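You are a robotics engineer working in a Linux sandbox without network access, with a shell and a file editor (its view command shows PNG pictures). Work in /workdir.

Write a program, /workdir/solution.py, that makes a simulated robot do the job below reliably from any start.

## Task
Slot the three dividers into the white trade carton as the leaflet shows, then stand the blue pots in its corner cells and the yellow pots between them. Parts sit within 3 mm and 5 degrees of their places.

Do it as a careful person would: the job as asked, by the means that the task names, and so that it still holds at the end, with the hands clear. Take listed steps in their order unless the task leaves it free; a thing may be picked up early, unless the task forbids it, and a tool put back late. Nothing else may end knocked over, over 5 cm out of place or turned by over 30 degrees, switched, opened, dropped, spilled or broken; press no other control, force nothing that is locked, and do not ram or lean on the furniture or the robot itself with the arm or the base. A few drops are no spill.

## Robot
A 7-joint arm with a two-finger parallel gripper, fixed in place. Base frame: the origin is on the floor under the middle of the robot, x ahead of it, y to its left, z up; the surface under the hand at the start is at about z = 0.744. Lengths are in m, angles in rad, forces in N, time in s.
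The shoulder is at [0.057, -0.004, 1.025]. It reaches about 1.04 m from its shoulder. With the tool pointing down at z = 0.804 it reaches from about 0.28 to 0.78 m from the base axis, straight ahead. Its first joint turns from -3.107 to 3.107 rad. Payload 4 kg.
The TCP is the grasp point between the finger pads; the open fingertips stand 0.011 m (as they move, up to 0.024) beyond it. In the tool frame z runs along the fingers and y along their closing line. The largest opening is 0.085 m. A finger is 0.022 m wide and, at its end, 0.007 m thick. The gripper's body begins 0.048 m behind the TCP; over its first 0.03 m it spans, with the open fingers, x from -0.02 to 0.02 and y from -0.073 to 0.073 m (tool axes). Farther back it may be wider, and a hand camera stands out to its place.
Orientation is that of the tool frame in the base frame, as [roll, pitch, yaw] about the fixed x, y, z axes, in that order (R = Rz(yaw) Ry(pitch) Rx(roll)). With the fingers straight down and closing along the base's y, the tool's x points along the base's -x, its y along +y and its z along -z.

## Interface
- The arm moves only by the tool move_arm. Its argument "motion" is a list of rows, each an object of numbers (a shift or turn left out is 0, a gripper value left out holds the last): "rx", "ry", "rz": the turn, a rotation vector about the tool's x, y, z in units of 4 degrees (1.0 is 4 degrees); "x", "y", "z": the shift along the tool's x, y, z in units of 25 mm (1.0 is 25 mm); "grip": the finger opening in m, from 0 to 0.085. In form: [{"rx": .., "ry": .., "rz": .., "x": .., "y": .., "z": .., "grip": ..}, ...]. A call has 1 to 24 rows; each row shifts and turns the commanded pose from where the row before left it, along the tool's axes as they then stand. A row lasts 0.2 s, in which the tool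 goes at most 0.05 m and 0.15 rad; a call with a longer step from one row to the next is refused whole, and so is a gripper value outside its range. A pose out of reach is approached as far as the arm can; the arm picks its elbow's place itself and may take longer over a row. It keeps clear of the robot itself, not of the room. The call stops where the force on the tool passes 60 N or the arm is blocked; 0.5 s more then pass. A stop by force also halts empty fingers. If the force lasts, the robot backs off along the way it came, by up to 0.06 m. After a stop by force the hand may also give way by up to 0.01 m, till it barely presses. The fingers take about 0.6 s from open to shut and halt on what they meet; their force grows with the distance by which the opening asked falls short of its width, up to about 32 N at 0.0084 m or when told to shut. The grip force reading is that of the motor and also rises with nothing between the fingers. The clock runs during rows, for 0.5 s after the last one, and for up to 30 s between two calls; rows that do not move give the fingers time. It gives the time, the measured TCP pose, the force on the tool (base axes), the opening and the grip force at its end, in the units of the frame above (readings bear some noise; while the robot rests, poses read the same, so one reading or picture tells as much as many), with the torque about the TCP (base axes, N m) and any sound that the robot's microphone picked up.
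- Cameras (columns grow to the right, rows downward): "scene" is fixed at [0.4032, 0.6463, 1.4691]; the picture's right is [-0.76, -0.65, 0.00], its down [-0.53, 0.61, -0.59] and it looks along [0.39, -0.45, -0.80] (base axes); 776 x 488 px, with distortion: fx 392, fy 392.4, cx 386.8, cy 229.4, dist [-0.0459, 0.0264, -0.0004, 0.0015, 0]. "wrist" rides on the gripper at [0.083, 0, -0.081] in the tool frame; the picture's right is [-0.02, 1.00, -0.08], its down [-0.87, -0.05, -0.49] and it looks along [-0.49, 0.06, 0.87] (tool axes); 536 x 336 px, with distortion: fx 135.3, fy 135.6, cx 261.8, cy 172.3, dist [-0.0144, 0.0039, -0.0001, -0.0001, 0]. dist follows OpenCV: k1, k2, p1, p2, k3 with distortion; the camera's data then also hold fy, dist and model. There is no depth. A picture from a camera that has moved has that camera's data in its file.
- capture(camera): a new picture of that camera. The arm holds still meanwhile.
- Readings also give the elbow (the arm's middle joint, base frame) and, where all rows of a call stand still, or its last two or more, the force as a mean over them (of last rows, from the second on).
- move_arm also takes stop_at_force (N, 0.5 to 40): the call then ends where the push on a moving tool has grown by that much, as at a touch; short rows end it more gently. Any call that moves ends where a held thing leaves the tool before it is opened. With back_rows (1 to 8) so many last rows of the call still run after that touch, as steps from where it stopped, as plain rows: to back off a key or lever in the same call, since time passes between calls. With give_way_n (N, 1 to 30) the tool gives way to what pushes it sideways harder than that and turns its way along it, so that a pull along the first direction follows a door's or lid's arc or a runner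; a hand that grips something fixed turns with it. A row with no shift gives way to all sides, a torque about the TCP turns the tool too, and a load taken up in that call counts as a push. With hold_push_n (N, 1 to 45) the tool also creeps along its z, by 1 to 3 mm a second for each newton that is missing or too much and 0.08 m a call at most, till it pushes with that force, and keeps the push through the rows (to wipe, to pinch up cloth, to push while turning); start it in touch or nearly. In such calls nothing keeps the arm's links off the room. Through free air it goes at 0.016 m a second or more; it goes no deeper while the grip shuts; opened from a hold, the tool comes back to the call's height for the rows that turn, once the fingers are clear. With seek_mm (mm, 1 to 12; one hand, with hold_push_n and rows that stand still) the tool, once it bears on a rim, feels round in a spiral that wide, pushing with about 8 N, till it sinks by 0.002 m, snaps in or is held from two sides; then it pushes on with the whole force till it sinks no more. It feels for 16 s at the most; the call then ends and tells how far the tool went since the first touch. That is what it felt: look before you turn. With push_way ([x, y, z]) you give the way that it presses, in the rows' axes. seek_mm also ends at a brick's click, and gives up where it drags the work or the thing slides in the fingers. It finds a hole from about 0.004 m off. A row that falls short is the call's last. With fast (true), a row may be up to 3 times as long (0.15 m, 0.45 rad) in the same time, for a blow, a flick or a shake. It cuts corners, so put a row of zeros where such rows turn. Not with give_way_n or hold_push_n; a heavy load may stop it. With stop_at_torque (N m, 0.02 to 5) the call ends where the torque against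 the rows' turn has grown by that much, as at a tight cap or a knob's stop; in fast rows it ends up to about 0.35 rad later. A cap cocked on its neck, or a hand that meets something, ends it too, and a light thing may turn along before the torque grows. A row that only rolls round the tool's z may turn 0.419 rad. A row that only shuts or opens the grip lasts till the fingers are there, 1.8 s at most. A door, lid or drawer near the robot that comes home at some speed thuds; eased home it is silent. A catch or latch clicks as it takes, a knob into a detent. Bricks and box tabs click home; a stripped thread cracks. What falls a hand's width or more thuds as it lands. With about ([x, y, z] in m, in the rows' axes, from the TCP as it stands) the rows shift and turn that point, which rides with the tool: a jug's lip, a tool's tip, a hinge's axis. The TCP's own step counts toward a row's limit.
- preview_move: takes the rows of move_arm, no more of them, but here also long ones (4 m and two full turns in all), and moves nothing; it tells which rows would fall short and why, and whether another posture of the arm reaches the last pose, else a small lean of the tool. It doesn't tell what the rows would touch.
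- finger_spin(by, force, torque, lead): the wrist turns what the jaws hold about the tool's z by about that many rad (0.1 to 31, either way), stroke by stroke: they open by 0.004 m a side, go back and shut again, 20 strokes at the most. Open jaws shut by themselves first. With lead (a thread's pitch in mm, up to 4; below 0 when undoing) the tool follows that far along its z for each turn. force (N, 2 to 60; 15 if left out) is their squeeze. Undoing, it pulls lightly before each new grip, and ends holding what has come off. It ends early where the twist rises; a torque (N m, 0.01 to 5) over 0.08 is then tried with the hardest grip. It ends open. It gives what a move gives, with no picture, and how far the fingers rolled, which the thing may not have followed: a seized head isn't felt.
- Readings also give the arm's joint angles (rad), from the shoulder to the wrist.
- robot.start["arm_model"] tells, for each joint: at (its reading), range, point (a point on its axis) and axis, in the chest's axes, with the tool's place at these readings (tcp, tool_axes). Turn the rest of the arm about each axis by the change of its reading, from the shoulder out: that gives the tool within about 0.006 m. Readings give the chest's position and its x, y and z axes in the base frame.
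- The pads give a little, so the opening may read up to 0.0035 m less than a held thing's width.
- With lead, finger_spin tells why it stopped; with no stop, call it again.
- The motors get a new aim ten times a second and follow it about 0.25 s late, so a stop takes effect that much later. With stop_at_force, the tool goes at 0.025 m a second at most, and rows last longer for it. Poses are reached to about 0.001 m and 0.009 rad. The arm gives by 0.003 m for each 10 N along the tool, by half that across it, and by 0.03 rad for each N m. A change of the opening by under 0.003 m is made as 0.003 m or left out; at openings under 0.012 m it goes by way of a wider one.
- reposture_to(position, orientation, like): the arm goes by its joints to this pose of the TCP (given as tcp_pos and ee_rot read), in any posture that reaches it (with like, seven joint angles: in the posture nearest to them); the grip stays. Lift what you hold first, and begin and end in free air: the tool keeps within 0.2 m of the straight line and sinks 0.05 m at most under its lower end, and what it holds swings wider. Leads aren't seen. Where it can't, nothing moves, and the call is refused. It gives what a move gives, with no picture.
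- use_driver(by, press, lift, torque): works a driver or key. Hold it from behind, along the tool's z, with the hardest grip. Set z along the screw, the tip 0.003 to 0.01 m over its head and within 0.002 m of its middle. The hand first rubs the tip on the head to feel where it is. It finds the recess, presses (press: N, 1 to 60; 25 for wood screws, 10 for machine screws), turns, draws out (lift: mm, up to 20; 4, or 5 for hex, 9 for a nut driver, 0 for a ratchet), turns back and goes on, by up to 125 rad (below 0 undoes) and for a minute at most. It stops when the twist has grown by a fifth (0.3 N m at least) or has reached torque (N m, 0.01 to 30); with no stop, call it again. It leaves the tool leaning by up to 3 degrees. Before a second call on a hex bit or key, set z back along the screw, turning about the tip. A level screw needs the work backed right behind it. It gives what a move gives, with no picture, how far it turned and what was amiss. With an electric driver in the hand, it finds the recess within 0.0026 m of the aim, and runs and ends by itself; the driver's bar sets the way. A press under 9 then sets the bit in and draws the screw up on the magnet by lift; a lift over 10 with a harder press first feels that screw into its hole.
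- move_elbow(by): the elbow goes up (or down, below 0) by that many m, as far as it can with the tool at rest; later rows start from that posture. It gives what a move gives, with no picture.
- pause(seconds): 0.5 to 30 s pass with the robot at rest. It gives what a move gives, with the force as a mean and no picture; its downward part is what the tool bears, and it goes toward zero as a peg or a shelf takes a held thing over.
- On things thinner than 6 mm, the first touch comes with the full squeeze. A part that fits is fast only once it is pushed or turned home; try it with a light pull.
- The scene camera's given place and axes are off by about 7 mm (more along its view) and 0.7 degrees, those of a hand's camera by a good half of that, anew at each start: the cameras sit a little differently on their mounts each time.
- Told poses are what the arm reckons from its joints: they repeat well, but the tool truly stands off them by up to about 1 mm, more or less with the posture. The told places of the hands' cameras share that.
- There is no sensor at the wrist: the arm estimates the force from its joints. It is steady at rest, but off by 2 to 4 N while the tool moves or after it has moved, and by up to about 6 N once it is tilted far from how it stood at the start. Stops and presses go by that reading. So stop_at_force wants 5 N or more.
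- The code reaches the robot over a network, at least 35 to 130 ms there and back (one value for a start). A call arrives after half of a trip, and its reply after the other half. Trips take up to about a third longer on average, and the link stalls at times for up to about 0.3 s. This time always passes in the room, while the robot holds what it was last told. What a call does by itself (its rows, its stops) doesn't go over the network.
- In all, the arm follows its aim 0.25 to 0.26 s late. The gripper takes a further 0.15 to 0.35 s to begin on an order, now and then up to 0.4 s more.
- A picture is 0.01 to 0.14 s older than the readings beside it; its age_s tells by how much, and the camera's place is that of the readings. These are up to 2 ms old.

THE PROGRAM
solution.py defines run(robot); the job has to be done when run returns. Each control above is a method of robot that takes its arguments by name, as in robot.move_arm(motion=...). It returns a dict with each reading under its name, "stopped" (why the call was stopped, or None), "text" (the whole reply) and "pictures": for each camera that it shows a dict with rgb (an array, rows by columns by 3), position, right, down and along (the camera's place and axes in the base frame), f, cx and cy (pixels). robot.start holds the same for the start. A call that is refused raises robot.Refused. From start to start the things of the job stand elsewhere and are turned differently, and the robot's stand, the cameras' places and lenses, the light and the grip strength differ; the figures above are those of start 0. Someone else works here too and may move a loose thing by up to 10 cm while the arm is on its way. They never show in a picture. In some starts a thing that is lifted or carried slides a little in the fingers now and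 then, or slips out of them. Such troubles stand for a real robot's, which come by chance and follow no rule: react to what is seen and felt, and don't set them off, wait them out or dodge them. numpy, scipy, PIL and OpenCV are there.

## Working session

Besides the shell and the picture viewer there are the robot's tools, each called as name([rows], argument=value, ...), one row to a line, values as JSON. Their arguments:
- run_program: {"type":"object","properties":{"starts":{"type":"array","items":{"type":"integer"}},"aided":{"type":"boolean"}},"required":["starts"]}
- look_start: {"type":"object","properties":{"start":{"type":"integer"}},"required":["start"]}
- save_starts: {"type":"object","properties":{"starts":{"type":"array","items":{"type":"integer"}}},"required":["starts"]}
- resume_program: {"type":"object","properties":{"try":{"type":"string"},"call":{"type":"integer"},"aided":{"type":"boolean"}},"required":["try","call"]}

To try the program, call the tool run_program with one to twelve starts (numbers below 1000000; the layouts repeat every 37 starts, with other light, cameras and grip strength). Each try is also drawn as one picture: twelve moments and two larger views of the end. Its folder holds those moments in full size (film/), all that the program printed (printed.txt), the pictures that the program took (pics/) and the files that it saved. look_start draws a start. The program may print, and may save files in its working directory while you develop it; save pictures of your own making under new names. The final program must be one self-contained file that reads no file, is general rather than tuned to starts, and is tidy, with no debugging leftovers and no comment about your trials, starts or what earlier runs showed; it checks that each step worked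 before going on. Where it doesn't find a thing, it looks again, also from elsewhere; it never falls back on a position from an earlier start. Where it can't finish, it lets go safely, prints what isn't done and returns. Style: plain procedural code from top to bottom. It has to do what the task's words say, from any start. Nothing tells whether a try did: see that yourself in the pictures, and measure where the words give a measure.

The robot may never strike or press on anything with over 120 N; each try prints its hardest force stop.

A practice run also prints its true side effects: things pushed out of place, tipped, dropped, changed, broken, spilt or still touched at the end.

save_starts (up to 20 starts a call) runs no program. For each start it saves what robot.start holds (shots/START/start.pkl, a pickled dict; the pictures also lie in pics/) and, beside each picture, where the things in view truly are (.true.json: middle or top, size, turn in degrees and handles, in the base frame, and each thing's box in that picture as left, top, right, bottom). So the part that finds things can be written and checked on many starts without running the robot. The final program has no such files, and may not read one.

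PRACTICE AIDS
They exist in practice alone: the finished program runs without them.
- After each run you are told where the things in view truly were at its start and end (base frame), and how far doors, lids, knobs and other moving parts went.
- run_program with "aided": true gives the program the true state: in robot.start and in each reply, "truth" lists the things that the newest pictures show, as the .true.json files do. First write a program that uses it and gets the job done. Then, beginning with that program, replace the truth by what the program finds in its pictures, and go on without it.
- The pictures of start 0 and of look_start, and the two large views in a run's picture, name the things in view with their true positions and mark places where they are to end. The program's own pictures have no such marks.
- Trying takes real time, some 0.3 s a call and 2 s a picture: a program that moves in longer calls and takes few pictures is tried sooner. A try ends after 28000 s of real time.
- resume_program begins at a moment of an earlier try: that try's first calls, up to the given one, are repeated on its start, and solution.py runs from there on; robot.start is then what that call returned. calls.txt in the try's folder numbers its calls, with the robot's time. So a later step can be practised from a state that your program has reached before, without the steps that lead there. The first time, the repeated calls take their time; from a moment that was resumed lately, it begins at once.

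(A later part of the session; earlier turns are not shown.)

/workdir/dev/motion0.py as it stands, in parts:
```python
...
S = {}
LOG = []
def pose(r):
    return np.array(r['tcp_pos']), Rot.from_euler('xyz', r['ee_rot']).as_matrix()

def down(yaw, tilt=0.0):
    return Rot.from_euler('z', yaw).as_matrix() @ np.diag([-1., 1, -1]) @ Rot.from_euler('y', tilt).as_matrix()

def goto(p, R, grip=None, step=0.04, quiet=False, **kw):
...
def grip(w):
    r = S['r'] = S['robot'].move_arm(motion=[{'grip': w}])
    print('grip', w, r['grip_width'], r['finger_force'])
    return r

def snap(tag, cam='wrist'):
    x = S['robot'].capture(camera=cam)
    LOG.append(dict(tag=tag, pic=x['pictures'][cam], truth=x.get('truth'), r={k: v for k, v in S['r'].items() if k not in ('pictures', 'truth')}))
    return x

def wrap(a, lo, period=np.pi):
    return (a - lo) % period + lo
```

View /workdir/dev/m1.png

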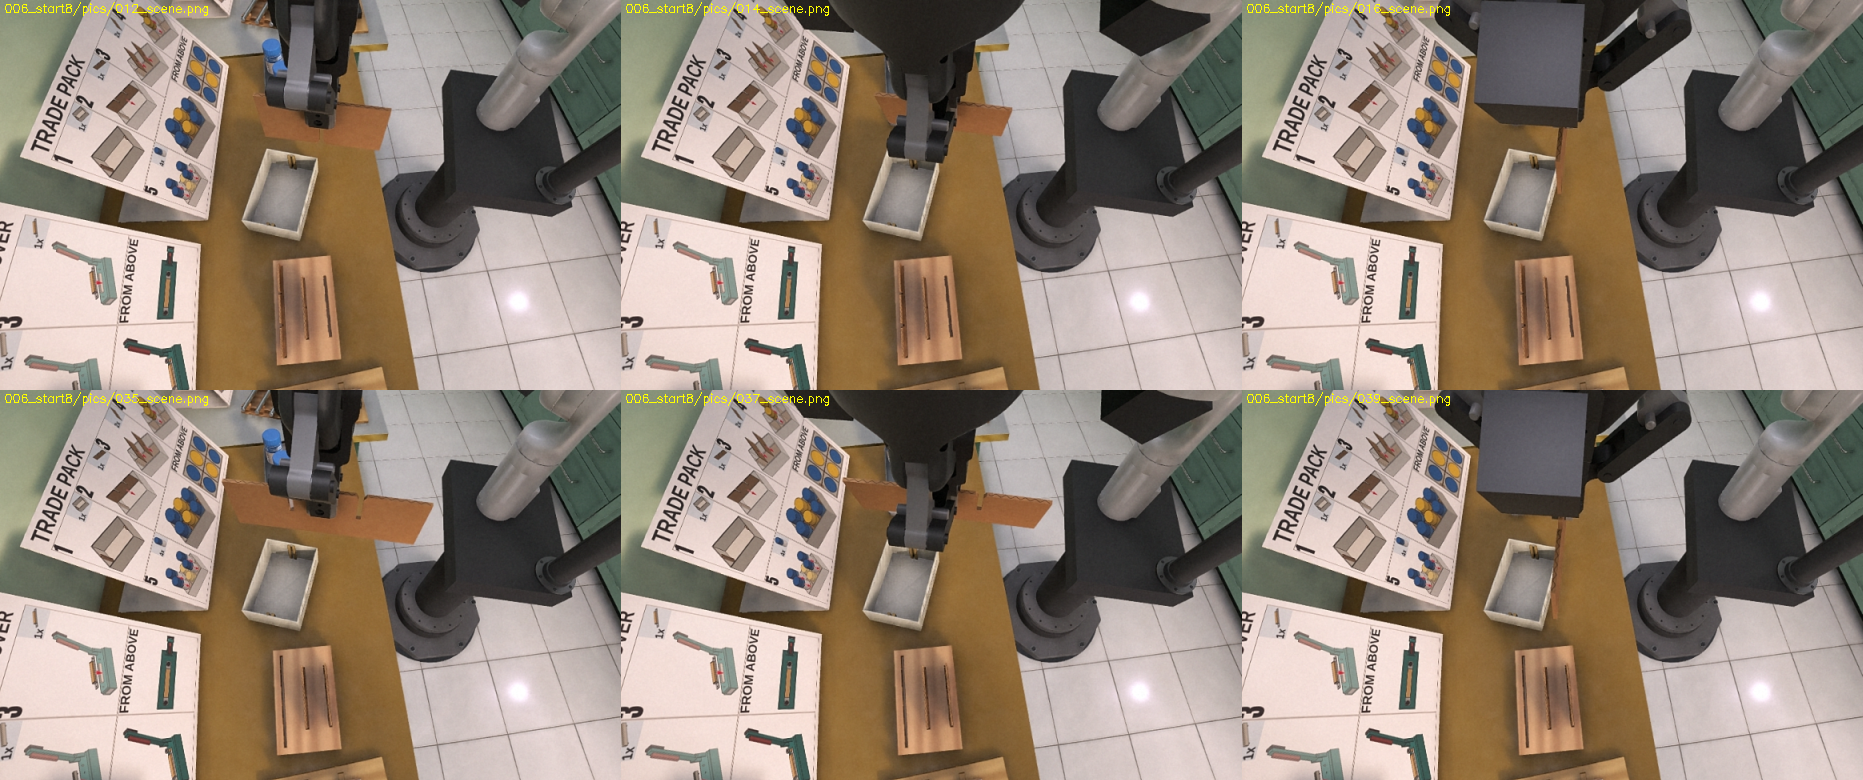

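```bash
cd /workdir; cat dev/motion0.py > solution.py; cat >> solution.py <<'E'

up = np.array([0, 0, 1.])
def run(robot):
    try: job(robot)
    finally: pickle.dump(LOG, open('log.pkl', 'wb'))

def things(name):
    return [t for t in LOG[-1]['truth'] if name in t['name']]

def go(p, yaw, lean=(0, 0), g=None, **kw):
    az = np.arctan2(p[1], p[0])
    yaw = az + wrap(yaw - az, np.radians(-340), 2 * np.pi)
    R = down(yaw) @ Rot.from_rotvec([lean[0], lean[1], 0]).as_matrix()
    if abs(yaw - S['yaw']) > 2.5:
        for f in (1 / 3, 1 / 2):
            S['yaw'] += (yaw - S['yaw']) * f
            goto(S['cmd'][0] * (1 - f) + p * f, down(S['yaw']), g, quiet=True)
    S['yaw'] = yaw
    return goto(p, R, g, quiet=True, **kw)

def view(C, yaw, dist, lean=(0, 0), tag='v', g=0.085):
    R = down(yaw) @ Rot.from_rotvec([lean[0], lean[1], 0]).as_matrix()
    p = C - R @ (np.array([0.08, 0, -0.08]) + dist * np.array([-0.2, 0, 0.98]))
    go(p, yaw, lean, g); snap(tag)

def inhand(name, tag):
    p, R = pose(S['r'])
    T = S['r'].get('truth') or []
    T = [t for t in T if name in t['name']]
    if not T: print(tag, 'none'); return
    t = min(T, key=lambda t: np.linalg.norm(t['centre'] - p))
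    print('INHAND', name, tag, np.round(R.T @ (t['centre'] - p) * 1000), 'tilt', t['tilt'], 'w', S['r']['grip_width'], S['r']['finger_force'], S['r']['t'])

def job(robot):
    r = robot.start
    S.update(robot=robot, r=r, cmd=pose(r))
    LOG.append(dict(tag='scene', pic=r['pictures']['scene'], truth=r['truth'], r=None))
    H = np.array([0.52, 0.12, 1.05])
    r = S['r'] = robot.reposture_to(position=list(H), orientation=[np.pi, 0, np.pi], like=[-0.25, 0.55, -0.9, 1.35, 0.4, 1.4, 2.5])
    print(r['joint angles'], r['t'], r['tcp_pos'])
    S['cmd'] = (H, down(0)); S['yaw'] = 0
    snap('high')
    c = things('carton')[0]
    C = np.array(c['centre']); C[2] = c['foot_top_z'][1]
    az = np.arctan2(C[1], C[0])
    for y, d, lean in [(0, 0.26, (0, 0)), (-10, 0.2, (0.35, 0)), (-20, 0.2, (-0.35, 0)), (-90, 0.16, (0, 0)), (-135, 0.2, (0, 0.3)), (-180, 0.18, (0, 0))]:
        view(C, az + np.radians(y), d, lean, 'cal')
    lo = np.radians(-105)
    b = (things('divider block') or things('short divider'))[0]
    B = np.array(b['centre']); B[2] = C[2]
    view(B, 0, 0.22, tag='block')
    view(B, wrap(np.radians(b['yaw']), lo), 0.18, tag='block')
    for k in range(3):
        for again in range(2):
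            t = (things('long divider') + things('short divider'))[k]
            yaw = wrap(np.radians(t['yaw']), lo)
            off = 0.0 if k == 0 else 0.018
            P = np.array(t['centre']) - down(yaw)[:, 0] * off; P[2] = t['foot_top_z'][1]
            if not again:
                go(P + up * 0.11, yaw, g=0.022); snap('over')
        go(P + up * 0.04, yaw); snap('pre')
        go(P + up * 0.0, yaw, stop_at_force=8)
        grip(0.0); snap('held'); inhand(t['name'], 'held')
        go(P + up * 0.03, yaw, step=0.01)
        go(P + up * 0.11, yaw); inhand(t['name'], 'lifted')
        c = (things('carton') or [c])[0]
        C = np.array(c['centre']); C[2] = c['foot_top_z'][1]
        cy = wrap(np.radians(c['yaw'] + (90 if k else 0)), lo)
        Q = C - down(cy)[:, 0] * off + down(cy)[:, 1] * [0, 0.025, -0.025][k]
        go(Q + up * 0.11, cy); inhand(t['name'], 'carried'); snap('above')
        go(Q + up * 0.058, cy); snap('hover'); inhand(t['name'], 'hover')
        if k == 0:
            for d in ([0.0005, 0, 0], [0.001, 0, 0], [0.001, 0.0005, 0], [0.001, 0.001, 0], [0.0005, 0.0005, 0], [0.0005, 0.0005, -0.003]):
                go(Q + up * 0.058 + d, cy); snap('step'); LOG[-1]['cmd'] = S['cmd']
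        go(Q + up * 0.11, cy)
        go(P + up * 0.11, yaw); go(P + up * 0.02, yaw); inhand(t['name'], 'back'); go(P, yaw, stop_at_force=6); grip(0.022); go(P + up * 0.11, yaw); snap('over')
    pots = [t for t in robot.start['truth'] if 'yellow sleeve' in t['name']] + [t for t in robot.start['truth'] if 'blue tab' in t['name']]
    M = np.mean([t['centre'] for t in pots], 0) + up * 0.04
    view(M, np.arctan2(M[1], M[0]), 0.22, tag='tray')
    cy = np.radians(c['yaw']); u = np.array([np.cos(cy), np.sin(cy), 0]); v = np.cross(up, u); s = c['size'][0] / 0.156
    for t, (i, j) in zip(pots, [(0, 1), (0, -1), (1, 1), (1, -1), (-1, 1), (-1, -1)]):
        yaw = -0.8
        for h in (0.1, 0.04):
            P = np.array(t['centre']); P[2] = t['foot_top_z'][1]
            go(P + up * h, yaw, g=0.062)
            if h < 0.05: snap('potpre')
            t = min([x for x in S['r']['truth'] + LOG[-1]['truth'] if x['name'] == t['name']] or [t], key=lambda x: np.linalg.norm(np.subtract(x['centre'], t['centre'])))
        P = np.array(t['centre']); P[2] = t['foot_top_z'][1]
        go(P + up * 0.04, yaw)
        go(P + up * 0.003, yaw, stop_at_force=8)
        grip(0.0); inhand(t['name'], 'held')
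        go(P + up * 0.1, yaw); inhand(t['name'], 'lifted')
        yaw = wrap(cy + np.pi / 4, -1.3, np.pi / 2)
        Q = C + u * i * 0.051 * s + v * j * 0.0255 * s + up * (0.004 + t['size'][2] + 0.003 - c['size'][2])
        go(Q + up * 0.1, yaw); snap('pothover'); inhand(t['name'], 'carried')
        go(Q + up * 0.06, yaw)
        go(Q - up * 0.002, yaw, stop_at_force=6)
        grip(t['size'][0] + 0.006)
        go(Q + up * 0.1, yaw)
    view(C, az, 0.2, tag='end')
    print('.' * 2500)
E
sed -i "s/^    print('grip', w.*$/    pass/" solution.py; sed -i "s/print('.' \* 2500)/print(' ' * 2600)/" solution.py
```

```text
(no output)
```

run_program(starts=[1,3,6,7,10,17,21,29,33,36], aided=true)

```text
start 1: the program ran to its end; ended at 272 s after 190 calls; force stops 0; side effects: none; picture: runs/007_start1/film.png
truly, at the start (base frame, m): white trade carton middle [0.581, 0.021, 0.772], turned -164.0 degrees; long divider middle [0.703, 0.202, 0.777], turned 67.0 degrees; short divider middle [0.666, 0.218, 0.777], turned 67.0 degrees; short divider middle [0.629, 0.233, 0.777], turned 67.0 degrees; blue tab pot middle [0.456, -0.106, 0.786], turned 96.0 degrees; blue tab pot middle [0.489, -0.19, 0.786], turned -1.0 degrees; blue tab pot middle [0.487, -0.261, 0.786], turned -8.0 degrees; blue tab pot middle [0.435, -0.161, 0.786], turned -36.0 degrees; yellow sleeve pot middle [0.515, -0.121, 0.786], turned 52.0 degrees; yellow sleeve pot middle [0.403, -0.235, 0.786], turned -135.0 degrees; grey pot tray middle [0.467, -0.184, 0.75], turned -105.0 degrees; green knob middle [0.284, -0.392, 0.762], turned 80.0 degrees; grid bar middle [0.398, -0.495, 0.766], turned -101.0 degrees; grid bar middle [0.441, -0.504, 0.766], turned -101.0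 degrees; grid bar middle [0.484, -0.512, 0.766], turned -101.0 degrees; grid bar middle [0.527, -0.521, 0.766], turned -101.0 degrees
truly, at the end (base frame, m): white trade carton middle [0.581, 0.021, 0.772], turned -164.0 degrees; long divider middle [0.703, 0.202, 0.777], turned 67.0 degrees; short divider middle [0.666, 0.217, 0.777], turned 67.0 degrees; short divider middle [0.629, 0.232, 0.777], turned 67.0 degrees; blue tab pot middle [0.537, -0.021, 0.786], turned 113.0 degrees; blue tab pot middle [0.524, 0.032, 0.786], turned 16.0 degrees; blue tab pot middle [0.639, 0.011, 0.786], turned 8.0 degrees; blue tab pot middle [0.624, 0.061, 0.786], turned -19.0 degrees; yellow sleeve pot middle [0.588, -0.005, 0.786], turned 69.0 degrees; yellow sleeve pot middle [0.574, 0.046, 0.786], turned -118.0 degrees; trade pack leaflet middle [0.796, -0.119, 0.876], turned -100.0 degrees; divider block middle [0.666, 0.217, 0.753], turned -113.0 degrees; grey pot tray middle [0.467, -0.184, 0.75], turned -105.0 degrees; bag sealer leaflet middle [0.902, 0.316, 0.876], turned -101.0 degrees; new heater bar middle [0.618, 0.411, 0.765], turned -69.0 degrees; spares board middle [0.607, 0.441, 0.752], turned -69.0 degrees

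start 3: the program ran to its end; ended at 231 s after 174 calls; force stops 0; side effects: none; picture: runs/007_start3/film.png
truly, at the start (base frame, m): white trade carton middle [0.673, 0.125, 0.761], turned 17.0 degrees; long divider middle [0.723, 0.309, 0.766], turned 90.0 degrees; short divider middle [0.685, 0.309, 0.766], turned 90.0 degrees; short divider middle [0.647, 0.31, 0.766], turned 90.0 degrees; blue tab pot middle [0.49, -0.068, 0.775], turned -43.0 degrees; blue tab pot middle [0.559, -0.151, 0.775], turned -96.0 degrees; blue tab pot middle [0.564, -0.22, 0.775], turned -100.0 degrees; blue tab pot middle [0.493, -0.132, 0.775], turned -30.0 degrees; yellow sleeve pot middle [0.577, -0.074, 0.775], turned -98.0 degrees; yellow sleeve pot middle [0.483, -0.234, 0.775], turned -51.0 degrees; divider block middle [0.685, 0.309, 0.743], turned -90.0 degrees; new heater bar middle [0.644, 0.461, 0.756], turned -95.0 degrees; spares board middle [0.647, 0.493, 0.743], turned -95.0 degrees; new cover middle [0.65, 0.525, 0.751], turned -95.0 degrees
truly, at the end (base frame, m): white trade carton middle [0.673, 0.125, 0.761], turned 17.0 degrees; long divider middle [0.722, 0.308, 0.766], turned 90.0 degrees; short divider middle [0.685, 0.308, 0.766], turned 90.0 degrees; short divider middle [0.647, 0.309, 0.766], turned 90.0 degrees; blue tab pot middle [0.714, 0.163, 0.774], turned -25.0 degrees; blue tab pot middle [0.728, 0.116, 0.774], turned -83.0 degrees; blue tab pot middle [0.617, 0.135, 0.774], turned -84.0 degrees; blue tab pot middle [0.633, 0.086, 0.774], turned -12.0 degrees; yellow sleeve pot middle [0.666, 0.15, 0.774], turned -84.0 degrees; yellow sleeve pot middle [0.681, 0.101, 0.774], turned -33.0 degrees; divider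 block middle [0.685, 0.309, 0.743], turned -90.0 degrees; trade pack leaflet middle [0.863, -0.074, 0.867], turned -102.0 degrees; bag sealer leaflet middle [0.937, 0.368, 0.867], turned -99.0 degrees; new heater bar middle [0.644, 0.461, 0.756], turned -95.0 degrees; grey pot tray middle [0.526, -0.142, 0.741], turned -93.0 degrees; spares board middle [0.647, 0.493, 0.743], turned -95.0 degrees

start 6: the program ran to its end; ended at 228 s after 174 calls; force stops 0; side effects: none; picture: runs/007_start6/film.png
truly, at the start (base frame, m): white trade carton middle [0.636, 0.353, 0.761], turned -55.0 degrees; long divider middle [0.504, 0.553, 0.766], turned 116.0 degrees; short divider middle [0.47, 0.537, 0.766], turned 116.0 degrees; short divider middle [0.437, 0.52, 0.766], turned 116.0 degrees; blue tab pot middle [0.514, 0.177, 0.774], turned -23.0 degrees; blue tab pot middle [0.624, 0.118, 0.774], turned -106.0 degrees; blue tab pot middle [0.647, 0.052, 0.774], turned -85.0 degrees; blue tab pot middle [0.54, 0.103, 0.774], turned 177.0 degrees; yellow sleeve pot middle [0.591, 0.203, 0.774], turned -176.0 degrees; yellow sleeve pot middle [0.562, 0.025, 0.774], turned -42.0 degrees; divider block middle [0.47, 0.537, 0.744], turned -64.0 degrees
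truly, at the end (base frame, m): white trade carton middle [0.636, 0.353, 0.761], turned -55.0 degrees; long divider middle [0.505, 0.554, 0.766], turned 116.0 degrees; short divider middle [0.472, 0.538, 0.766], turned 116.0 degrees; short divider middle [0.439, 0.52, 0.766], turned 116.0 degrees; blue tab pot middle [0.685, 0.327, 0.774], turned 12.0 degrees; blue tab pot middle [0.644, 0.299, 0.774], turned -70.0 degrees; blue tab pot middle [0.628, 0.407, 0.774], turned -50.0 degrees; blue tab pot middle [0.587, 0.38, 0.774], turned -147.0 degrees; yellow sleeve pot middle [0.656, 0.367, 0.774], turned -140.0 degrees; yellow sleeve pot middle [0.615, 0.339, 0.774], turned -6.0 degrees; trade pack leaflet middle [0.859, 0.274, 0.867], turned -74.0 degrees; divider block middle [0.472, 0.537, 0.744], turned -64.0 degrees; grey pot tray middle [0.58, 0.11, 0.741], turned -74.0 degrees; bag sealer leaflet middle [0.805, 0.748, 0.867], turned -77.0 degrees; new heater bar middle [0.52, 0.725, 0.755], turned -64.0 degrees; spares board middle [0.507, 0.752, 0.743], turned -64.0 degrees

start 7: the program ran to its end; ended at 268 s after 190 calls; force stops 0; side effects: none; picture: runs/007_start7/film.png
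truly, at the start (base frame, m): white trade carton middle [0.641, 0.005, 0.768], turned 7.0 degrees; long divider middle [0.67, 0.218, 0.773], turned 68.0 degrees; short divider middle [0.635, 0.232, 0.773], turned 68.0 degrees; short divider middle [0.601, 0.245, 0.773], turned 68.0 degrees; blue tab pot middle [0.55, -0.155, 0.781], turned 72.0 degrees; blue tab pot middle [0.623, -0.251, 0.781], turned 118.0 degrees; blue tab pot middle [0.61, -0.314, 0.781], turned -109.0 degrees; blue tab pot middle [0.542, -0.233, 0.781], turned -96.0 degrees; yellow sleeve pot middle [0.642, -0.149, 0.781], turned 83.0 degrees; yellow sleeve pot middle [0.537, -0.306, 0.781], turned -98.0 degrees; divider block middle [0.635, 0.232, 0.75], turned -112.0 degrees
truly, at the end (base frame, m): white trade carton middle [0.641, 0.005, 0.768], turned 8.0 degrees; long divider middle [0.666, 0.219, 0.773], turned 68.0 degrees; short divider middle [0.634, 0.234, 0.773], turned 68.0 degrees; short divider middle [0.597, 0.249, 0.773], turned 68.0 degrees; blue tab pot middle [0.688, 0.035, 0.781], turned 80.0 degrees; blue tab pot middle [0.634, -0.244, 0.781], turned 127.0 degrees; blue tab pot middle [0.589, 0.024, 0.781], turned -97.0 degrees; blue tab pot middle [0.595, -0.026, 0.781], turned -89.0 degrees; yellow sleeve pot middle [0.638, 0.03, 0.781], turned 90.0 degrees; yellow sleeve pot middle [0.645, -0.02, 0.781], turned -90.0 degrees; trade pack leaflet middle [0.884, -0.171, 0.874], turned -99.0 degrees; divider block middle [0.631, 0.233, 0.75], turned -112.0 degrees; grey pot tray middle [0.588, -0.235, 0.748], turned -97.0 degrees; bag sealer leaflet middle [0.947, 0.304, 0.874], turned -102.0 degrees; new heater bar middle [0.638, 0.419, 0.764], turned -86.0 degrees

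start 10: the program ran to its end; ended at 249 s after 182 calls; force stops 0; side effects: none; picture: runs/007_start10/film.png
truly, at the start (base frame, m): white trade carton middle [0.625, 0.379, 0.76], turned 154.0 degrees; long divider middle [0.564, 0.588, 0.765], turned 98.0 degrees; short divider middle [0.528, 0.583, 0.765], turned 98.0 degrees; short divider middle [0.491, 0.578, 0.765], turned 98.0 degrees; blue tab pot middle [0.539, 0.181, 0.774], turned -9.0 degrees; blue tab pot middle [0.654, 0.167, 0.774], turned 90.0 degrees; blue tab pot middle [0.689, 0.126, 0.774], turned 163.0 degrees; blue tab pot middle [0.6, 0.129, 0.774], turned 29.0 degrees; yellow sleeve pot middle [0.596, 0.237, 0.774], turned -83.0 degrees; yellow sleeve pot middle [0.647, 0.063, 0.774], turned 55.0 degrees; divider block middle [0.528, 0.583, 0.743], turned -82.0 degrees
truly, at the end (base frame, m): white trade carton middle [0.57, 0.397, 0.76], turned 154.0 degrees; long divider middle [0.569, 0.583, 0.765], turned 95.0 degrees; short divider middle [0.496, 0.577, 0.776], turned 95.0 degrees; short divider middle [0.494, 0.576, 0.765], turned 95.0 degrees; blue tab pot middle [0.515, 0.397, 0.773], turned -34.0 degrees; blue tab pot middle [0.536, 0.439, 0.773], turned 64.0 degrees; blue tab pot middle [0.603, 0.354, 0.773], turned 138.0 degrees; blue tab pot middle [0.625, 0.397, 0.773], turned 4.0 degrees; yellow sleeve pot middle [0.56, 0.376, 0.773], turned -108.0 degrees; yellow sleeve pot middle [0.581, 0.418, 0.773], turned 30.0 degrees; divider block middle [0.533, 0.58, 0.743], turned -85.0 degrees; trade pack leaflet middle [0.882, 0.316, 0.866], turned -80.0 degrees; grey pot tray middle [0.623, 0.155, 0.741], turned -49.0 degrees; bag sealer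 leaflet middle [0.791, 0.759, 0.866], turned -82.0 degrees; new heater bar middle [0.532, 0.791, 0.753], turned -82.0 degrees; spares board middle [0.529, 0.82, 0.742], turned -82.0 degrees

start 17: the program ran to its end; ended at 228 s after 178 calls; force stops 0; side effects: none; picture: runs/007_start17/film.png
truly, at the start (base frame, m): white trade carton middle [0.621, 0.086, 0.771], turned 53.0 degrees; long divider middle [0.702, 0.287, 0.776], turned 75.0 degrees; short divider middle [0.664, 0.297, 0.776], turned 75.0 degrees; short divider middle [0.625, 0.307, 0.776], turned 75.0 degrees; blue tab pot middle [0.545, -0.056, 0.785], turned -178.0 degrees; blue tab pot middle [0.587, -0.152, 0.785], turned 145.0 degrees; blue tab pot middle [0.567, -0.221, 0.785], turned 135.0 degrees; blue tab pot middle [0.52, -0.129, 0.785], turned 54.0 degrees; yellow sleeve pot middle [0.611, -0.058, 0.785], turned 127.0 degrees; yellow sleeve pot middle [0.475, -0.203, 0.785], turned -178.0 degrees; grey pot tray middle [0.546, -0.136, 0.75], turned -109.0 degrees; green knob middle [0.372, -0.31, 0.761], turned 78.0 degrees
truly, at the end (base frame, m): white trade carton middle [0.621, 0.086, 0.771], turned 53.0 degrees; long divider middle [0.7, 0.288, 0.776], turned 75.0 degrees; short divider middle [0.662, 0.298, 0.776], turned 75.0 degrees; short divider middle [0.623, 0.308, 0.776], turned 75.0 degrees; blue tab pot middle [0.631, 0.144, 0.785], turned -124.0 degrees; blue tab pot middle [0.673, 0.112, 0.785], turned -161.0 degrees; blue tab pot middle [0.567, 0.059, 0.785], turned -171.0 degrees; blue tab pot middle [0.609, 0.028, 0.785], turned 108.0 degrees; yellow sleeve pot middle [0.6, 0.102, 0.785], turned -179.0 degrees; yellow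 sleeve pot middle [0.641, 0.07, 0.785], turned -124.0 degrees; divider block middle [0.662, 0.297, 0.752], turned -105.0 degrees; grey pot tray middle [0.546, -0.136, 0.75], turned -109.0 degrees; trade pack leaflet middle [0.894, -0.096, 0.875], turned -98.0 degrees; bag sealer leaflet middle [0.964, 0.369, 0.875], turned -98.0 degrees
truly, parts that move: bag sealer arm turns from 0 (shut) to 108 (open) degrees: 108 at the start, 108 to 108 on the way, 108 at the end

start 21: the program ran to its end; ended at 209 s after 174 calls; force stops 0; side effects: none; picture: runs/007_start21/film.png
truly, at the start (base frame, m): white trade carton middle [0.565, 0.203, 0.777], turned 169.0 degrees; long divider middle [0.578, 0.447, 0.782], turned 128.0 degrees; short divider middle [0.547, 0.424, 0.782], turned 128.0 degrees; short divider middle [0.517, 0.401, 0.782], turned 128.0 degrees; blue tab pot middle [0.522, 0.035, 0.79], turned -155.0 degrees; blue tab pot middle [0.569, -0.043, 0.79], turned -149.0 degrees; blue tab pot middle [0.559, -0.137, 0.79], turned 4.0 degrees; blue tab pot middle [0.511, -0.025, 0.79], turned 82.0 degrees; yellow sleeve pot middle [0.604, 0.033, 0.79], turned -59.0 degrees; yellow sleeve pot middle [0.508, -0.113, 0.79], turned -105.0 degrees; divider block middle [0.547, 0.424, 0.759], turned -52.0 degrees
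truly, at the end (base frame, m): white trade carton middle [0.565, 0.203, 0.777], turned 169.0 degrees; long divider middle [0.577, 0.447, 0.782], turned 128.0 degrees; short divider middle [0.547, 0.423, 0.782], turned 128.0 degrees; short divider middle [0.517, 0.4, 0.782], turned 128.0 degrees; blue tab pot middle [0.511, 0.188, 0.79], turned -164.0 degrees; blue tab pot middle [0.521, 0.237, 0.79], turned -159.0 degrees; blue tab pot middle [0.61, 0.168, 0.79], turned -5.0 degrees; blue tab pot middle [0.62, 0.218, 0.79], turned 72.0 degrees; yellow sleeve pot middle [0.56, 0.178, 0.79], turned -69.0 degrees; yellow sleeve pot middle [0.57, 0.227, 0.79], turned -115.0 degrees; divider block middle [0.547, 0.424, 0.759], turned -52.0 degrees; trade pack leaflet middle [0.842, 0.092, 0.882], turned -90.0 degrees; grey pot tray middle [0.544, -0.044, 0.756], turned -98.0 degrees; bag sealer leaflet middle [0.852, 0.529, 0.882], turned -90.0 degrees; new heater bar middle [0.573, 0.601, 0.772], turned -94.0 degrees; spares board middle [0.575, 0.633, 0.759], turned -94.0 degrees

start 29: the program ran to its end; ended at 219 s after 174 calls; force stops 0; side effects: none; picture: runs/007_start29/film.png
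truly, at the start (base frame, m): white trade carton middle [0.517, 0.197, 0.768], turned -169.0 degrees; long divider middle [0.569, 0.391, 0.773], turned 108.0 degrees; short divider middle [0.531, 0.378, 0.773], turned 108.0 degrees; short divider middle [0.493, 0.366, 0.773], turned 108.0 degrees; blue tab pot middle [0.49, 0.043, 0.782], turned 68.0 degrees; blue tab pot middle [0.595, -0.02, 0.782], turned -136.0 degrees; blue tab pot middle [0.627, -0.092, 0.782], turned -76.0 degrees; blue tab pot middle [0.508, -0.053, 0.782], turned -58.0 degrees; yellow sleeve pot middle [0.551, 0.077, 0.782], turned -54.0 degrees; yellow sleeve pot middle [0.529, -0.118, 0.782], turned -150.0 degrees; green knob middle [0.417, -0.299, 0.758], turned 108.0 degrees; grid bar middle [0.561, -0.348, 0.76], turned -62.0 degrees; yellow clamp strip middle [0.486, -0.388, 0.761], turned -162.0 degrees; grid bar middle [0.595, -0.329, 0.76], turned -62.0 degrees; grid bar middle [0.63, -0.311, 0.76], turned -62.0 degrees; comb board middle [0.442, -0.378, 0.748], turned -72.0 degrees
truly, at the end (base frame, m): white trade carton middle [0.517, 0.197, 0.768], turned -169.0 degrees; long divider middle [0.569, 0.39, 0.773], turned 108.0 degrees; short divider middle [0.531, 0.378, 0.773], turned 108.0 degrees; short divider middle [0.493, 0.365, 0.773], turned 108.0 degrees; blue tab pot middle [0.47, 0.161, 0.782], turned 80.0 degrees; blue tab pot middle [0.46, 0.213, 0.782], turned -124.0 degrees; blue tab pot middle [0.574, 0.182, 0.782], turned -65.0 degrees; blue tab pot middle [0.563, 0.234, 0.782], turned -47.0 degrees; yellow sleeve pot middle [0.522, 0.171, 0.782], turned -42.0 degrees; yellow sleeve pot middle [0.511, 0.222, 0.782], turned -138.0 degrees; divider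 block middle [0.531, 0.378, 0.749], turned -72.0 degrees; trade pack leaflet middle [0.793, 0.124, 0.872], turned -82.0 degrees; grey pot tray middle [0.549, -0.025, 0.747], turned -67.0 degrees; new heater bar middle [0.478, 0.546, 0.759], turned -83.0 degrees; spares board middle [0.475, 0.576, 0.748], turned -83.0 degrees; new cover middle [0.471, 0.605, 0.756], turned -83.0 degrees

start 33: the program ran to its end; ended at 259 s after 190 calls; force stops 0; side effects: none; picture: runs/007_start33/film.png
truly, at the start (base frame, m): white trade carton middle [0.736, 0.035, 0.772], turned -103.0 degrees; long divider middle [0.657, 0.278, 0.777], turned 65.0 degrees; short divider middle [0.622, 0.294, 0.777], turned 65.0 degrees; short divider middle [0.587, 0.311, 0.777], turned 65.0 degrees; blue tab pot middle [0.586, -0.129, 0.786], turned 34.0 degrees; blue tab pot middle [0.649, -0.204, 0.786], turned -172.0 degrees; blue tab pot middle [0.635, -0.27, 0.786], turned 130.0 degrees; blue tab pot middle [0.563, -0.186, 0.786], turned -23.0 degrees; yellow sleeve pot middle [0.649, -0.139, 0.786], turned -80.0 degrees; yellow sleeve pot middle [0.544, -0.26, 0.786], turned -97.0 degrees; divider block middle [0.622, 0.294, 0.754], turned -115.0 degrees
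truly, at the end (base frame, m): white trade carton middle [0.736, 0.035, 0.772], turned -103.0 degrees; long divider middle [0.655, 0.278, 0.777], turned 66.0 degrees; short divider middle [0.62, 0.295, 0.777], turned 65.0 degrees; short divider middle [0.585, 0.311, 0.777], turned 66.0 degrees; blue tab pot middle [0.747, -0.018, 0.786], turned 22.0 degrees; blue tab pot middle [0.699, -0.01, 0.786], turned 176.0 degrees; blue tab pot middle [0.771, 0.079, 0.786], turned 117.0 degrees; blue tab pot middle [0.722, 0.091, 0.786], turned -33.0 degrees; yellow sleeve pot middle [0.76, 0.03, 0.786], turned -92.0 degrees; yellow sleeve pot middle [0.71, 0.042, 0.786], turned -109.0 degrees; trade pack leaflet middle [0.892, -0.143, 0.877], turned -102.0 degrees; divider block middle [0.621, 0.295, 0.754], turned -115.0 degrees; grey pot tray middle [0.602, -0.199, 0.752], turned -99.0 degrees; bag sealer leaflet middle [0.976, 0.313, 0.877], turned -97.0 degrees

start 36: the program ran to its end; ended at 216 s after 174 calls; force stops 0; side effects: none; picture: runs/007_start36/film.png
truly, at the start (base frame, m): white trade carton middle [0.585, 0.366, 0.759], turned -82.0 degrees; long divider middle [0.464, 0.594, 0.764], turned 113.0 degrees; short divider middle [0.429, 0.58, 0.764], turned 113.0 degrees; short divider middle [0.394, 0.565, 0.764], turned 113.0 degrees; blue tab pot middle [0.587, 0.192, 0.772], turned -6.0 degrees; blue tab pot middle [0.695, 0.189, 0.772], turned -53.0 degrees; blue tab pot middle [0.736, 0.12, 0.772], turned -142.0 degrees; blue tab pot middle [0.621, 0.14, 0.772], turned 125.0 degrees; yellow sleeve pot middle [0.647, 0.238, 0.772], turned 50.0 degrees; yellow sleeve pot middle [0.65, 0.08, 0.772], turned 106.0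 degrees; green knob middle [0.542, -0.135, 0.75], turned 98.0 degrees; black comb middle [0.522, -0.248, 0.748], turned -172.0 degrees; comb board middle [0.555, -0.219, 0.739], turned -82.0 degrees; yellow clamp strip middle [0.594, -0.238, 0.752], turned -172.0 degrees; grid bar middle [0.705, -0.101, 0.753], turned -112.0 degrees
truly, at the end (base frame, m): white trade carton middle [0.585, 0.366, 0.759], turned -81.0 degrees; long divider middle [0.462, 0.594, 0.764], turned 113.0 degrees; short divider middle [0.43, 0.58, 0.764], turned 113.0 degrees; short divider middle [0.396, 0.565, 0.764], turned 113.0 degrees; blue tab pot middle [0.617, 0.319, 0.772], turned 3.0 degrees; blue tab pot middle [0.567, 0.313, 0.772], turned -45.0 degrees; blue tab pot middle [0.603, 0.42, 0.772], turned -134.0 degrees; blue tab pot middle [0.553, 0.413, 0.772], turned 132.0 degrees; yellow sleeve pot middle [0.609, 0.37, 0.772], turned 60.0 degrees; yellow sleeve pot middle [0.56, 0.362, 0.772], turned 115.0 degrees; trade pack leaflet middle [0.865, 0.318, 0.865], turned -68.0 degrees; grey pot tray middle [0.662, 0.16, 0.739], turned -61.0 degrees; divider block middle [0.43, 0.58, 0.741], turned -67.0 degrees; new heater bar middle [0.496, 0.737, 0.752], turned -96.0 degrees; bag sealer leaflet middle [0.771, 0.775, 0.865], turned -75.0 degrees; spares board middle [0.499, 0.766, 0.74], turned -96.0 degrees
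```

```bash
cd /workdir; for s in 1 3 6 7 10 17 21 29 33 36; do echo "== $s"; head -1 runs/007_start$s/printed.txt; grep -v INHAND runs/007_start$s/printed.txt | grep -v "as was asked" | sed 1d | grep -v '^ *$' | cut -c1-200; done; grep -h INHAND runs/007_start7/printed.txt | cut -c8-; grep -h INHAND runs/007_start10/printed.txt | head -10 | cut -c8-
python3 - <<'E'
import re,glob,numpy as np
for f in sorted(glob.glob('runs/007_*/printed.txt')):
    prev=None
    for l in open(f):
        m=re.match(r'INHAND (.*) (\w+) \[(.*)\] tilt (\d+)',l)
        if not m: continue
        v=np.array([float(x) for x in m[3].split()]+[float(m[4])])
        if m[2]!='held' and np.abs(v-prev).max()>1.5: print(f,l.strip(),prev)
        prev=v
E
```

```text
== 1
[-0.267, 0.548, -0.906, 1.312, 0.421, 1.475, 2.541] 14.8 [0.5201, 0.1197, 1.0503]
== 3
[-0.253, 0.545, -0.885, 1.311, 0.414, 1.477, 2.548] 2.7 [0.5196, 0.1199, 1.0502]
['out of reach, approached as far as the arm can: row 6 (row 6: joint 4 at its end (1 is at the shoulder); short by 0.01 m and 0.122 rad)']
['out of reach, approached as far as the arm can: row 2 (row 2: joint 4 at its end (1 is at the shoulder); short by 0.02 m and 0.0 rad)']
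['out of reach, approached as far as the arm can: row 1 (row 1: joint 4 at its end (1 is at the shoulder); short by 0.03 m and 0.0 rad)']
['out of reach, approached as far as the arm can: row 13 (row 13: joint 4 at its end (1 is at the shoulder); short by 0.015 m and 0.14 rad)']
['out of reach, approached as far as the arm can: row 1 (row 1: joint 4 at its end (1 is at the shoulder); short by 0.012 m and 0.0 rad)']
== 6
[-0.257, 0.545, -0.887, 1.312, 0.412, 1.473, 2.546] 3.5 [0.5203, 0.1197, 1.0497]
['out of reach, approached as far as the arm can: row 8 (row 8: joint 4, 7 at its end (1 is at the shoulder); short by 0.013 m and 0.017 rad)']
['out of reach, approached as far as the arm can: row 1 (row 1: joint 4, 7 at its end (1 is at the shoulder); short by 0.023 m and 0.105 rad)']
== 7
[-0.255, 0.543, -0.885, 1.312, 0.412, 1.471, 2.546] 1.3 [0.5202, 0.1201, 1.0496]
['stopped in row 1: the held thing left the tool; the commanded pose is now the measured one']
['stopped in row 3: the held thing left the tool; the commanded pose is now the measured one']
== 10
[-0.255, 0.545, -0.883, 1.307, 0.408, 1.478, 2.548] 4.2 [0.5199, 0.1193, 1.0504]
['out of reach, approached as far as the arm can: row 8 (row 8: joint 4, 7 at its end (1 is at the shoulder); short by 0.019 m and 0.035 rad)']
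['out of reach, approached as far as the arm can: row 1 (row 1: joint 4, 7 at its end (1 is at the shoulder); short by 0.027 m and 0.122 rad)']
['out of reach, approached as far as the arm can: row 7 (row 7: joint 4 at its end (1 is at the shoulder); short by 0.013 m and 0.122 rad)']
['out of reach, approached as far as the arm can: row 1 (row 1: joint 4 at its end (1 is at the shoulder); short by 0.007 m and 0.07 rad)']
['out of reach, approached as far as the arm can: row 1 (row 1: joint 4 at its end (1 is at the shoulder); short by 0.031 m and 0.0 rad)']
['out of reach, approached as far as the arm can: row 1 (row 1: joint 4 at its end (1 is at the shoulder); short by 0.035 m and 0.0 rad)']
['out of reach, approached as far as the arm can: row 1 (row 1: joint 4 at its end (1 is at the shoulder); short by 0.024 m and 0.0 rad)']
['out of reach, approached as far as the arm can: row 1 (row 1: joint 4 at its end (1 is at the shoulder); short by 0.005 m and 0.0 rad)']
['out of reach, approached as far as the arm can: row 1 (row 1: joint 4 at its end (1 is at the shoulder); short by 0.028 m and 0.017 rad)']
['out of reach, approached as far as the arm can: row 4 (row 4: joint 4 at its end (1 is at the shoulder); short by 0.03 m and 0.14 rad)']
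['out of reach, approached as far as the arm can: row 1 (row 1: joint 4 at its end (1 is at the shoulder); short by 0.02 m and 0.07 rad)']
['out of reach, approached as far as the arm can: row 1 (row 1: joint 4 at its end (1 is at the shoulder); short by 0.023 m and 0.07 rad)']
['out of reach, approached as far as the arm can: row 1 (row 1: joint 4 at its end (1 is at the shoulder); short by 0.018 m and 0.07 rad)']
['out of reach, approached as far as the arm can: row 1 (row 1: joint 4 at its end (1 is at the shoulder); short by 0.01 m and 0.052 rad)']
['out of reach, approached as far as the arm can: row 3 (row 3: joint 4 at its end (1 is at the shoulder); short by 0.029 m and 0.105 rad)']
['out of reach, approached as far as the arm can: row 2 (row 2: joint 4 at its end (1 is at the shoulder); short by 0.008 m and 0.0 rad)']
['out of reach, approached as far as the arm can: row 1 (row 1: joint 4 at its end (1 is at the shoulder); short by 0.012 m and 0.0 rad)']
['out of reach, approached as far as the arm can: row 4 (row 4: joint 4 at its end (1 is at the shoulder); short by 0.005 m and 0.07 rad)']
['out of reach, approached as far as the arm can: row 6 (row 6: joint 4 at its end (1 is at the shoulder); short by 0.009 m and 0.07 rad)']
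['out of reach, approached as far as the arm can: row 1 (row 1: joint 4 at its end (1 is at the shoulder); short by 0.022 m and 0.017 rad)']
== 17
[-0.246, 0.541, -0.876, 1.312, 0.414, 1.473, 2.541] 6.8 [0.5198, 0.1204, 1.0503]
== 21
[-0.258, 0.545, -0.892, 1.314, 0.419, 1.471, 2.539] 3.2 [0.5201, 0.1194, 1.0499]
== 29
[-0.258, 0.548, -0.894, 1.309, 0.417, 1.478, 2.543] 14.8 [0.5202, 0.1196, 1.0499]
== 33
[-0.26, 0.541, -0.888, 1.316, 0.414, 1.468, 2.546] 3.2 [0.52, 0.1197, 1.0501]
['out of reach, approached as far as the arm can: row 7 (row 7: joint 7 at its end (1 is at the shoulder); short by 0.024 m and 0.0 rad)']
['out of reach, approached as far as the arm can: row 1 (row 1: joint 4, 7 at its end (1 is at the shoulder); short by 0.009 m and 0.035 rad)']
['out of reach, approached as far as the arm can: row 10 (row 10: joint 4 at its end (1 is at the shoulder); short by 0.025 m and 0.017 rad)']
['out of reach, approached as far as the arm can: row 3 (row 3: joint 4 at its end (1 is at the shoulder); short by 0.035 m and 0.0 rad)']
['out of reach, approached as far as the arm can: row 8 (row 8: joint 4 at its end (1 is at the shoulder); short by 0.007 m and 0.087 rad)']
== 36
[-0.253, 0.545, -0.887, 1.311, 0.417, 1.475, 2.541] 14.1 [0.5204, 0.1199, 1.0499]
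['out of reach, approached as far as the arm can: row 3 (row 3: joint 4 at its end (1 is at the shoulder); short by 0.007 m and 0.035 rad)']
['out of reach, approached as far as the arm can: row 2 (row 2: joint 4 at its end (1 is at the shoulder); short by 0.006 m and 0.0 rad)']
['out of reach, approached as far as the arm can: row 2 (row 2: joint 4 at its end (1 is at the shoulder); short by 0.011 m and 0.0 rad)']
['out of reach, approached as far as the arm can: row 7 (row 7: joint 4 at its end (1 is at the shoulder); short by 0.008 m and 0.017 rad)']
['out of reach, approached as far as the arm can: row 3 (row 3: joint 4 at its end (1 is at the shoulder); short by 0.012 m and 0.0 rad)']
long divider held [ 1.  1. 24.] tilt 0 w 0.0029 17.4 36.7
long divider lifted [ 0.  0. 24.] tilt 0 w 0.0029 17.2 39.2
long divider carried [ 1.  1. 24.] tilt 0 w 0.0029 18.1 48.9
long divider hover [ 1.  1. 24.] tilt 0 w 0.0029 17.7 50.0
long divider back [ 1.  0. 29.] tilt 0 w 0.0029 18.0 67.8
short divider held [18.  1. 24.] tilt 0 w 0.0029 17.7 78.0
short divider lifted [17.  1. 87.] tilt 1 w 0.0 18.3 80.3
short divider carried [246.  -5. 133.] tilt 0 w 0.0 18.8 87.8
short divider hover [245.  -5.  80.] tilt 0 w 0.0 18.5 88.9
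short divider back [17. -0. 48.] tilt 2 w 0.0 12.9 98.5
short divider held [18.  0. 23.] tilt 0 w 0.0029 18.1 107.9
short divider lifted [18.  1. 26.] tilt 3 w 0.0029 16.9 110.4
short divider carried [18.  0. 27.] tilt 4 w 0.0029 17.7 117.9
short divider hover [19.  0. 27.] tilt 4 w 0.0029 18.2 119.1
short divider back [17.  0. 27.] tilt 4 w 0.0029 18.2 128.7
yellow sleeve pot held [-1.  1. 40.] tilt 0 w 0.0403 23.1 153.9
yellow sleeve pot lifted [-1.  1. 40.] tilt 0 w 0.0403 23.6 155.1
yellow sleeve pot carried [-1. -0. 39.] tilt 0 w 0.0403 22.4 157.7
yellow sleeve pot held [-0.  0. 41.] tilt 0 w 0.0403 22.8 176.0
yellow sleeve pot lifted [ 0.  0. 41.] tilt 0 w 0.0403 23.2 177.2
yellow sleeve pot carried [-1.  0. 41.] tilt 0 w 0.0403 23.1 179.4
blue tab pot held [ 1. -0. 39.] tilt 0 w 0.0406 22.6 195.7
blue tab pot lifted [ 1. -0. 40.] tilt 0 w 0.0406 23.1 197.7
blue tab pot carried [ 0.  1. 39.] tilt 0 w 0.0406 22.3 199.6
blue tab pot held [-0.  1. 40.] tilt 0 w 0.0403 22.9 215.9
blue tab pot lifted [ -2.  12. 138.] tilt 0 w 0.0285 1.8 217.1
blue tab pot carried [ 35.  35. 138.] tilt 0 w 0.0 18.0 219.1
blue tab pot held [-0.  0. 39.] tilt 0 w 0.0406 22.6 235.5
blue tab pot lifted [-0.  1. 39.] tilt 0 w 0.0406 22.7 236.8
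blue tab pot carried [-0.  0. 39.] tilt 0 w 0.0403 22.0 239.2
blue tab pot held [ 0.  0. 39.] tilt 0 w 0.0406 22.5 255.0
blue tab pot lifted [ 0.  0. 40.] tilt 0 w 0.0406 22.6 256.2
blue tab pot carried [ 0.  0. 39.] tilt 0 w 0.0406 22.6 258.0
long divider held [ 38.  33. 104.] tilt 0 w 0.0 23.7 29.9
long divider lifted [ 35.  31. 103.] tilt 0 w 0.0 23.6 31.9
long divider carried [145. 160. 134.] tilt 0 w 0.0 23.9 34.1
long divider hover [147. 161.  80.] tilt 0 w 0.0 23.7 35.2
long divider back [102.  37. 121.] tilt 0 w 0.0 23.5 45.5
short divider held [19.  0. 24.] tilt 0 w 0.0029 27.5 59.2
short divider lifted [19. -0. 25.] tilt 0 w 0.0029 27.2 62.3
short divider carried [19. -0. 25.] tilt 1 w 0.0029 27.3 69.8
short divider hover [19. -1. 25.] tilt 1 w 0.0029 28.1 70.9
short divider back [18.  1. 24.] tilt 0 w 0.0029 27.6 82.9
runs/007_start10/printed.txt INHAND long divider lifted [ 35.  31. 103.] tilt 0 w 0.0 23.6 31.9 [ 38.  33. 104.   0.]
runs/007_start10/printed.txt INHAND long divider carried [145. 160. 134.] tilt 0 w 0.0 23.9 34.1 [ 35.  31. 103.   0.]
runs/007_start10/printed.txt INHAND long divider hover [147. 161.  80.] tilt 0 w 0.0 23.7 35.2 [145. 160. 134.   0.]
runs/007_start10/printed.txt INHAND long divider back [102.  37. 121.] tilt 0 w 0.0 23.5 45.5 [147. 161.  80.   0.]
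runs/007_start10/printed.txt INHAND short divider back [18.  1. 24.] tilt 0 w 0.0029 27.6 82.9 [19. -1. 25.  1.]
runs/007_start21/printed.txt INHAND blue tab pot carried [-2.  1. 40.] tilt 0 w 0.0416 20.0 198.6 [-1. -1. 41.  0.]
runs/007_start3/printed.txt INHAND long divider hover [-0. -0. 30.] tilt 0 w 0.0027 23.9 43.2 [-1. -0. 25.  1.]
runs/007_start3/printed.txt INHAND short divider carried [19. -0. 26.] tilt 3 w 0.0027 23.4 70.9 [19. -0. 24.  0.]
runs/007_start3/printed.txt INHAND yellow sleeve pot carried [ 1. -0. 44.] tilt 0 w 0.0408 28.6 116.9 [ 0.  0. 40.  0.]
runs/007_start3/printed.txt INHAND blue tab pot carried [-1. -1. 44.] tilt 0 w 0.0408 28.1 179.9 [-1.  0. 41.  0.]
runs/007_start3/printed.txt INHAND blue tab pot carried [ 1. -0. 44.] tilt 1 w 0.0408 28.6 200.1 [ 0. -1. 40.  0.]
runs/007_start33/printed.txt INHAND long divider back [-0.  1. 24.] tilt 0 w 0.0027 28.5 61.0 [-2. -1. 24.  1.]
runs/007_start36/printed.txt INHAND short divider lifted [17.  0. 40.] tilt 1 w 0.0027 32.5 90.3 [18.  1. 24.  1.]
runs/007_start36/printed.txt INHAND blue tab pot carried [-1.  0. 40.] tilt 0 w 0.0407 37.8 205.1 [-1.  1. 38.  0.]
runs/007_start7/printed.txt INHAND long divider back [ 1.  0. 29.] tilt 0 w 0.0029 18.0 67.8 [ 1.  1. 24.  0.]
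runs/007_start7/printed.txt INHAND short divider lifted [17.  1. 87.] tilt 1 w 0.0 18.3 80.3 [18.  1. 24.  0.]
runs/007_start7/printed.txt INHAND short divider carried [246.  -5. 133.] tilt 0 w 0.0 18.8 87.8 [17.  1. 87.  1.]
runs/007_start7/printed.txt INHAND short divider hover [245.  -5.  80.] tilt 0 w 0.0 18.5 88.9 [246.  -5. 133.   0.]
runs/007_start7/printed.txt INHAND short divider back [17. -0. 48.] tilt 2 w 0.0 12.9 98.5 [245.  -5.  80.   0.]
runs/007_start7/printed.txt INHAND short divider lifted [18.  1. 26.] tilt 3 w 0.0029 16.9 110.4 [18.  0. 23.  0.]
runs/007_start7/printed.txt INHAND short divider back [17.  0. 27.] tilt 4 w 0.0029 18.2 128.7 [19.  0. 27.  4.]
runs/007_start7/printed.txt INHAND blue tab pot lifted [ -2.  12. 138.] tilt 0 w 0.0285 1.8 217.1 [-0.  1. 40.  0.]
runs/007_start7/printed.txt INHAND blue tab pot carried [ 35.  35. 138.] tilt 0 w 0.0 18.0 219.1 [ -2.  12. 138.   0.]
```

```bash
cd /workdir; cat > dev/geom.py <<'E'
import json,numpy as np
from scipy.optimize import linprog
rows=[];tilts=set();far=[]
for s in range(37):
    T=json.load(open(f'shots/{s}/pics/000_scene.true.json'))['things']+json.load(open(f'shots/{s}/pics/000_wrist.true.json'))['things']
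    g=lambda n:([t for t in T if t['name']==n] or [None])[0]
    c=g('white trade carton');L=g('long divider');S=g('short divider');p=g('blue tab pot');y=g('yellow sleeve pot');b=g('divider block')
    S2=[t for t in T if t['name']=='short divider'][1]
    z=c['foot_top_z'][0]
    rows.append(c['size']+L['size']+S['size']+p['size']+y['size']+(b['size'] if b else [np.nan]*3)+[L['foot_top_z'][0]-z,p['foot_top_z'][0]-z,np.linalg.norm(np.subtract(L['centre'],S2['centre']))/2])
    tilts|={t['tilt'] for t in T if 'divider' in t['name'] or t['name'].endswith('pot')}
    d=np.array(L['centre'][:2])-[0.06,0]; a=np.radians(L['yaw'])
    far.append((round(np.linalg.norm(d),3),s,round(abs(d@[np.cos(a),np.sin(a)])/np.linalg.norm(d),2), round(np.linalg.norm(np.array(c['centre'][:2])-[0.06,0]),3), round(max(np.linalg.norm(np.array(t['centre'][:2])-[0.06,0]) for t in T if t['name'].endswith(' pot')),3)))
R=np.array(rows)*1000
big=[0,1,3,6,11]
s=R[:,big].sum(1); s/=s.mean()
nom=np.nanmean(R/s[:,None],0); k=156/nom[0]
print(np.round(nom*k,2)); print(np.round(np.nanstd(R-nom*s[:,None],0),2)); print((s/k).min(),(s/k).max(),tilts)
print([tuple(map(float,f)) for f in sorted(far)[-9:]]); print(sorted(float(f[3]) for f in far)[-5:], sorted(float(f[4]) for f in far)[-5:])
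E
python3 dev/geom.py; python3 - <<'E'
import cv2,numpy as np
a=cv2.imread('/workdir/shots/13/pics/000_scene.png')[0:200,440:720]
b=cv2.imread('/workdir/shots/18/pics/000_scene.png')[0:200,190:470]
c=cv2.imread('/workdir/shots/9/pics/000_scene.png')[0:200,420:700]
cv2.imwrite('/workdir/dev/c.png',cv2.resize(((np.hstack([a,b,c])/255)**0.6*255).astype(np.uint8),None,fx=2,fy=2,interpolation=cv2.INTER_CUBIC))
import pickle
from scipy.spatial.transform import Rotation as Rot
im=cv2.imread('/workdir/dev/c.png')
for k,(s,x0) in enumerate([(13,440),(18,190),(9,420)]):
    d=pickle.load(open(f'/workdir/shots/{s}/start.pkl','rb')); p=d['pictures']['scene']; w=d['pictures']['wrist']
    for X in [w['position'],np.array(d['tcp_pos']),w['position']-[0,0,0.02]]:
        q=np.array([p['right'],p['down'],p['along']])@(X-p['position'])
        uv=cv2.projectPoints(q[None],np.zeros(3),np.zeros(3),np.array([[p['f'],0,p['cx']],[0,p['fy'],p['cy']],[0,0,1]]),p['dist'])[0].ravel()
        cv2.circle(im,(int((uv[0]-x0+280*k)*2),int(uv[1]*2)),3,(0,0,255),-1)
cv2.imwrite('/workdir/dev/c.png',im)
E
```

```text
[156.   104.97  55.84 148.33   3.02  50.1   97.19   3.02  50.1   42.41
  42.41  75.03  42.41  42.41  75.03 173.29 105.98  19.28   7.64   4.05
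  38.52]
[0.32 0.24 0.3  0.29 0.07 0.29 0.25 0.07 0.29 0.26 0.26 0.26 0.26 0.26
 0.26 0.26 0.27 0.32 0.47 0.43 0.22]
0.959545746519736 1.0386480840464527 {0}
[(0.698, 24.0, 0.83, 0.607, 0.592), (0.703, 17.0, 0.63, 0.568, 0.554), (0.709, 6.0, 0.43, 0.676, 0.589), (0.718, 36.0, 0.54, 0.64, 0.687), (0.731, 3.0, 0.42, 0.626, 0.55), (0.742, 31.0, 0.62, 0.663, 0.636), (0.756, 19.0, 0.11, 0.593, 0.666), (0.758, 13.0, 0.68, 0.657, 0.595), (0.774, 10.0, 0.66, 0.68, 0.641)]
[0.657, 0.663, 0.676, 0.677, 0.68] [0.666, 0.681, 0.687, 0.689, 0.718]
```

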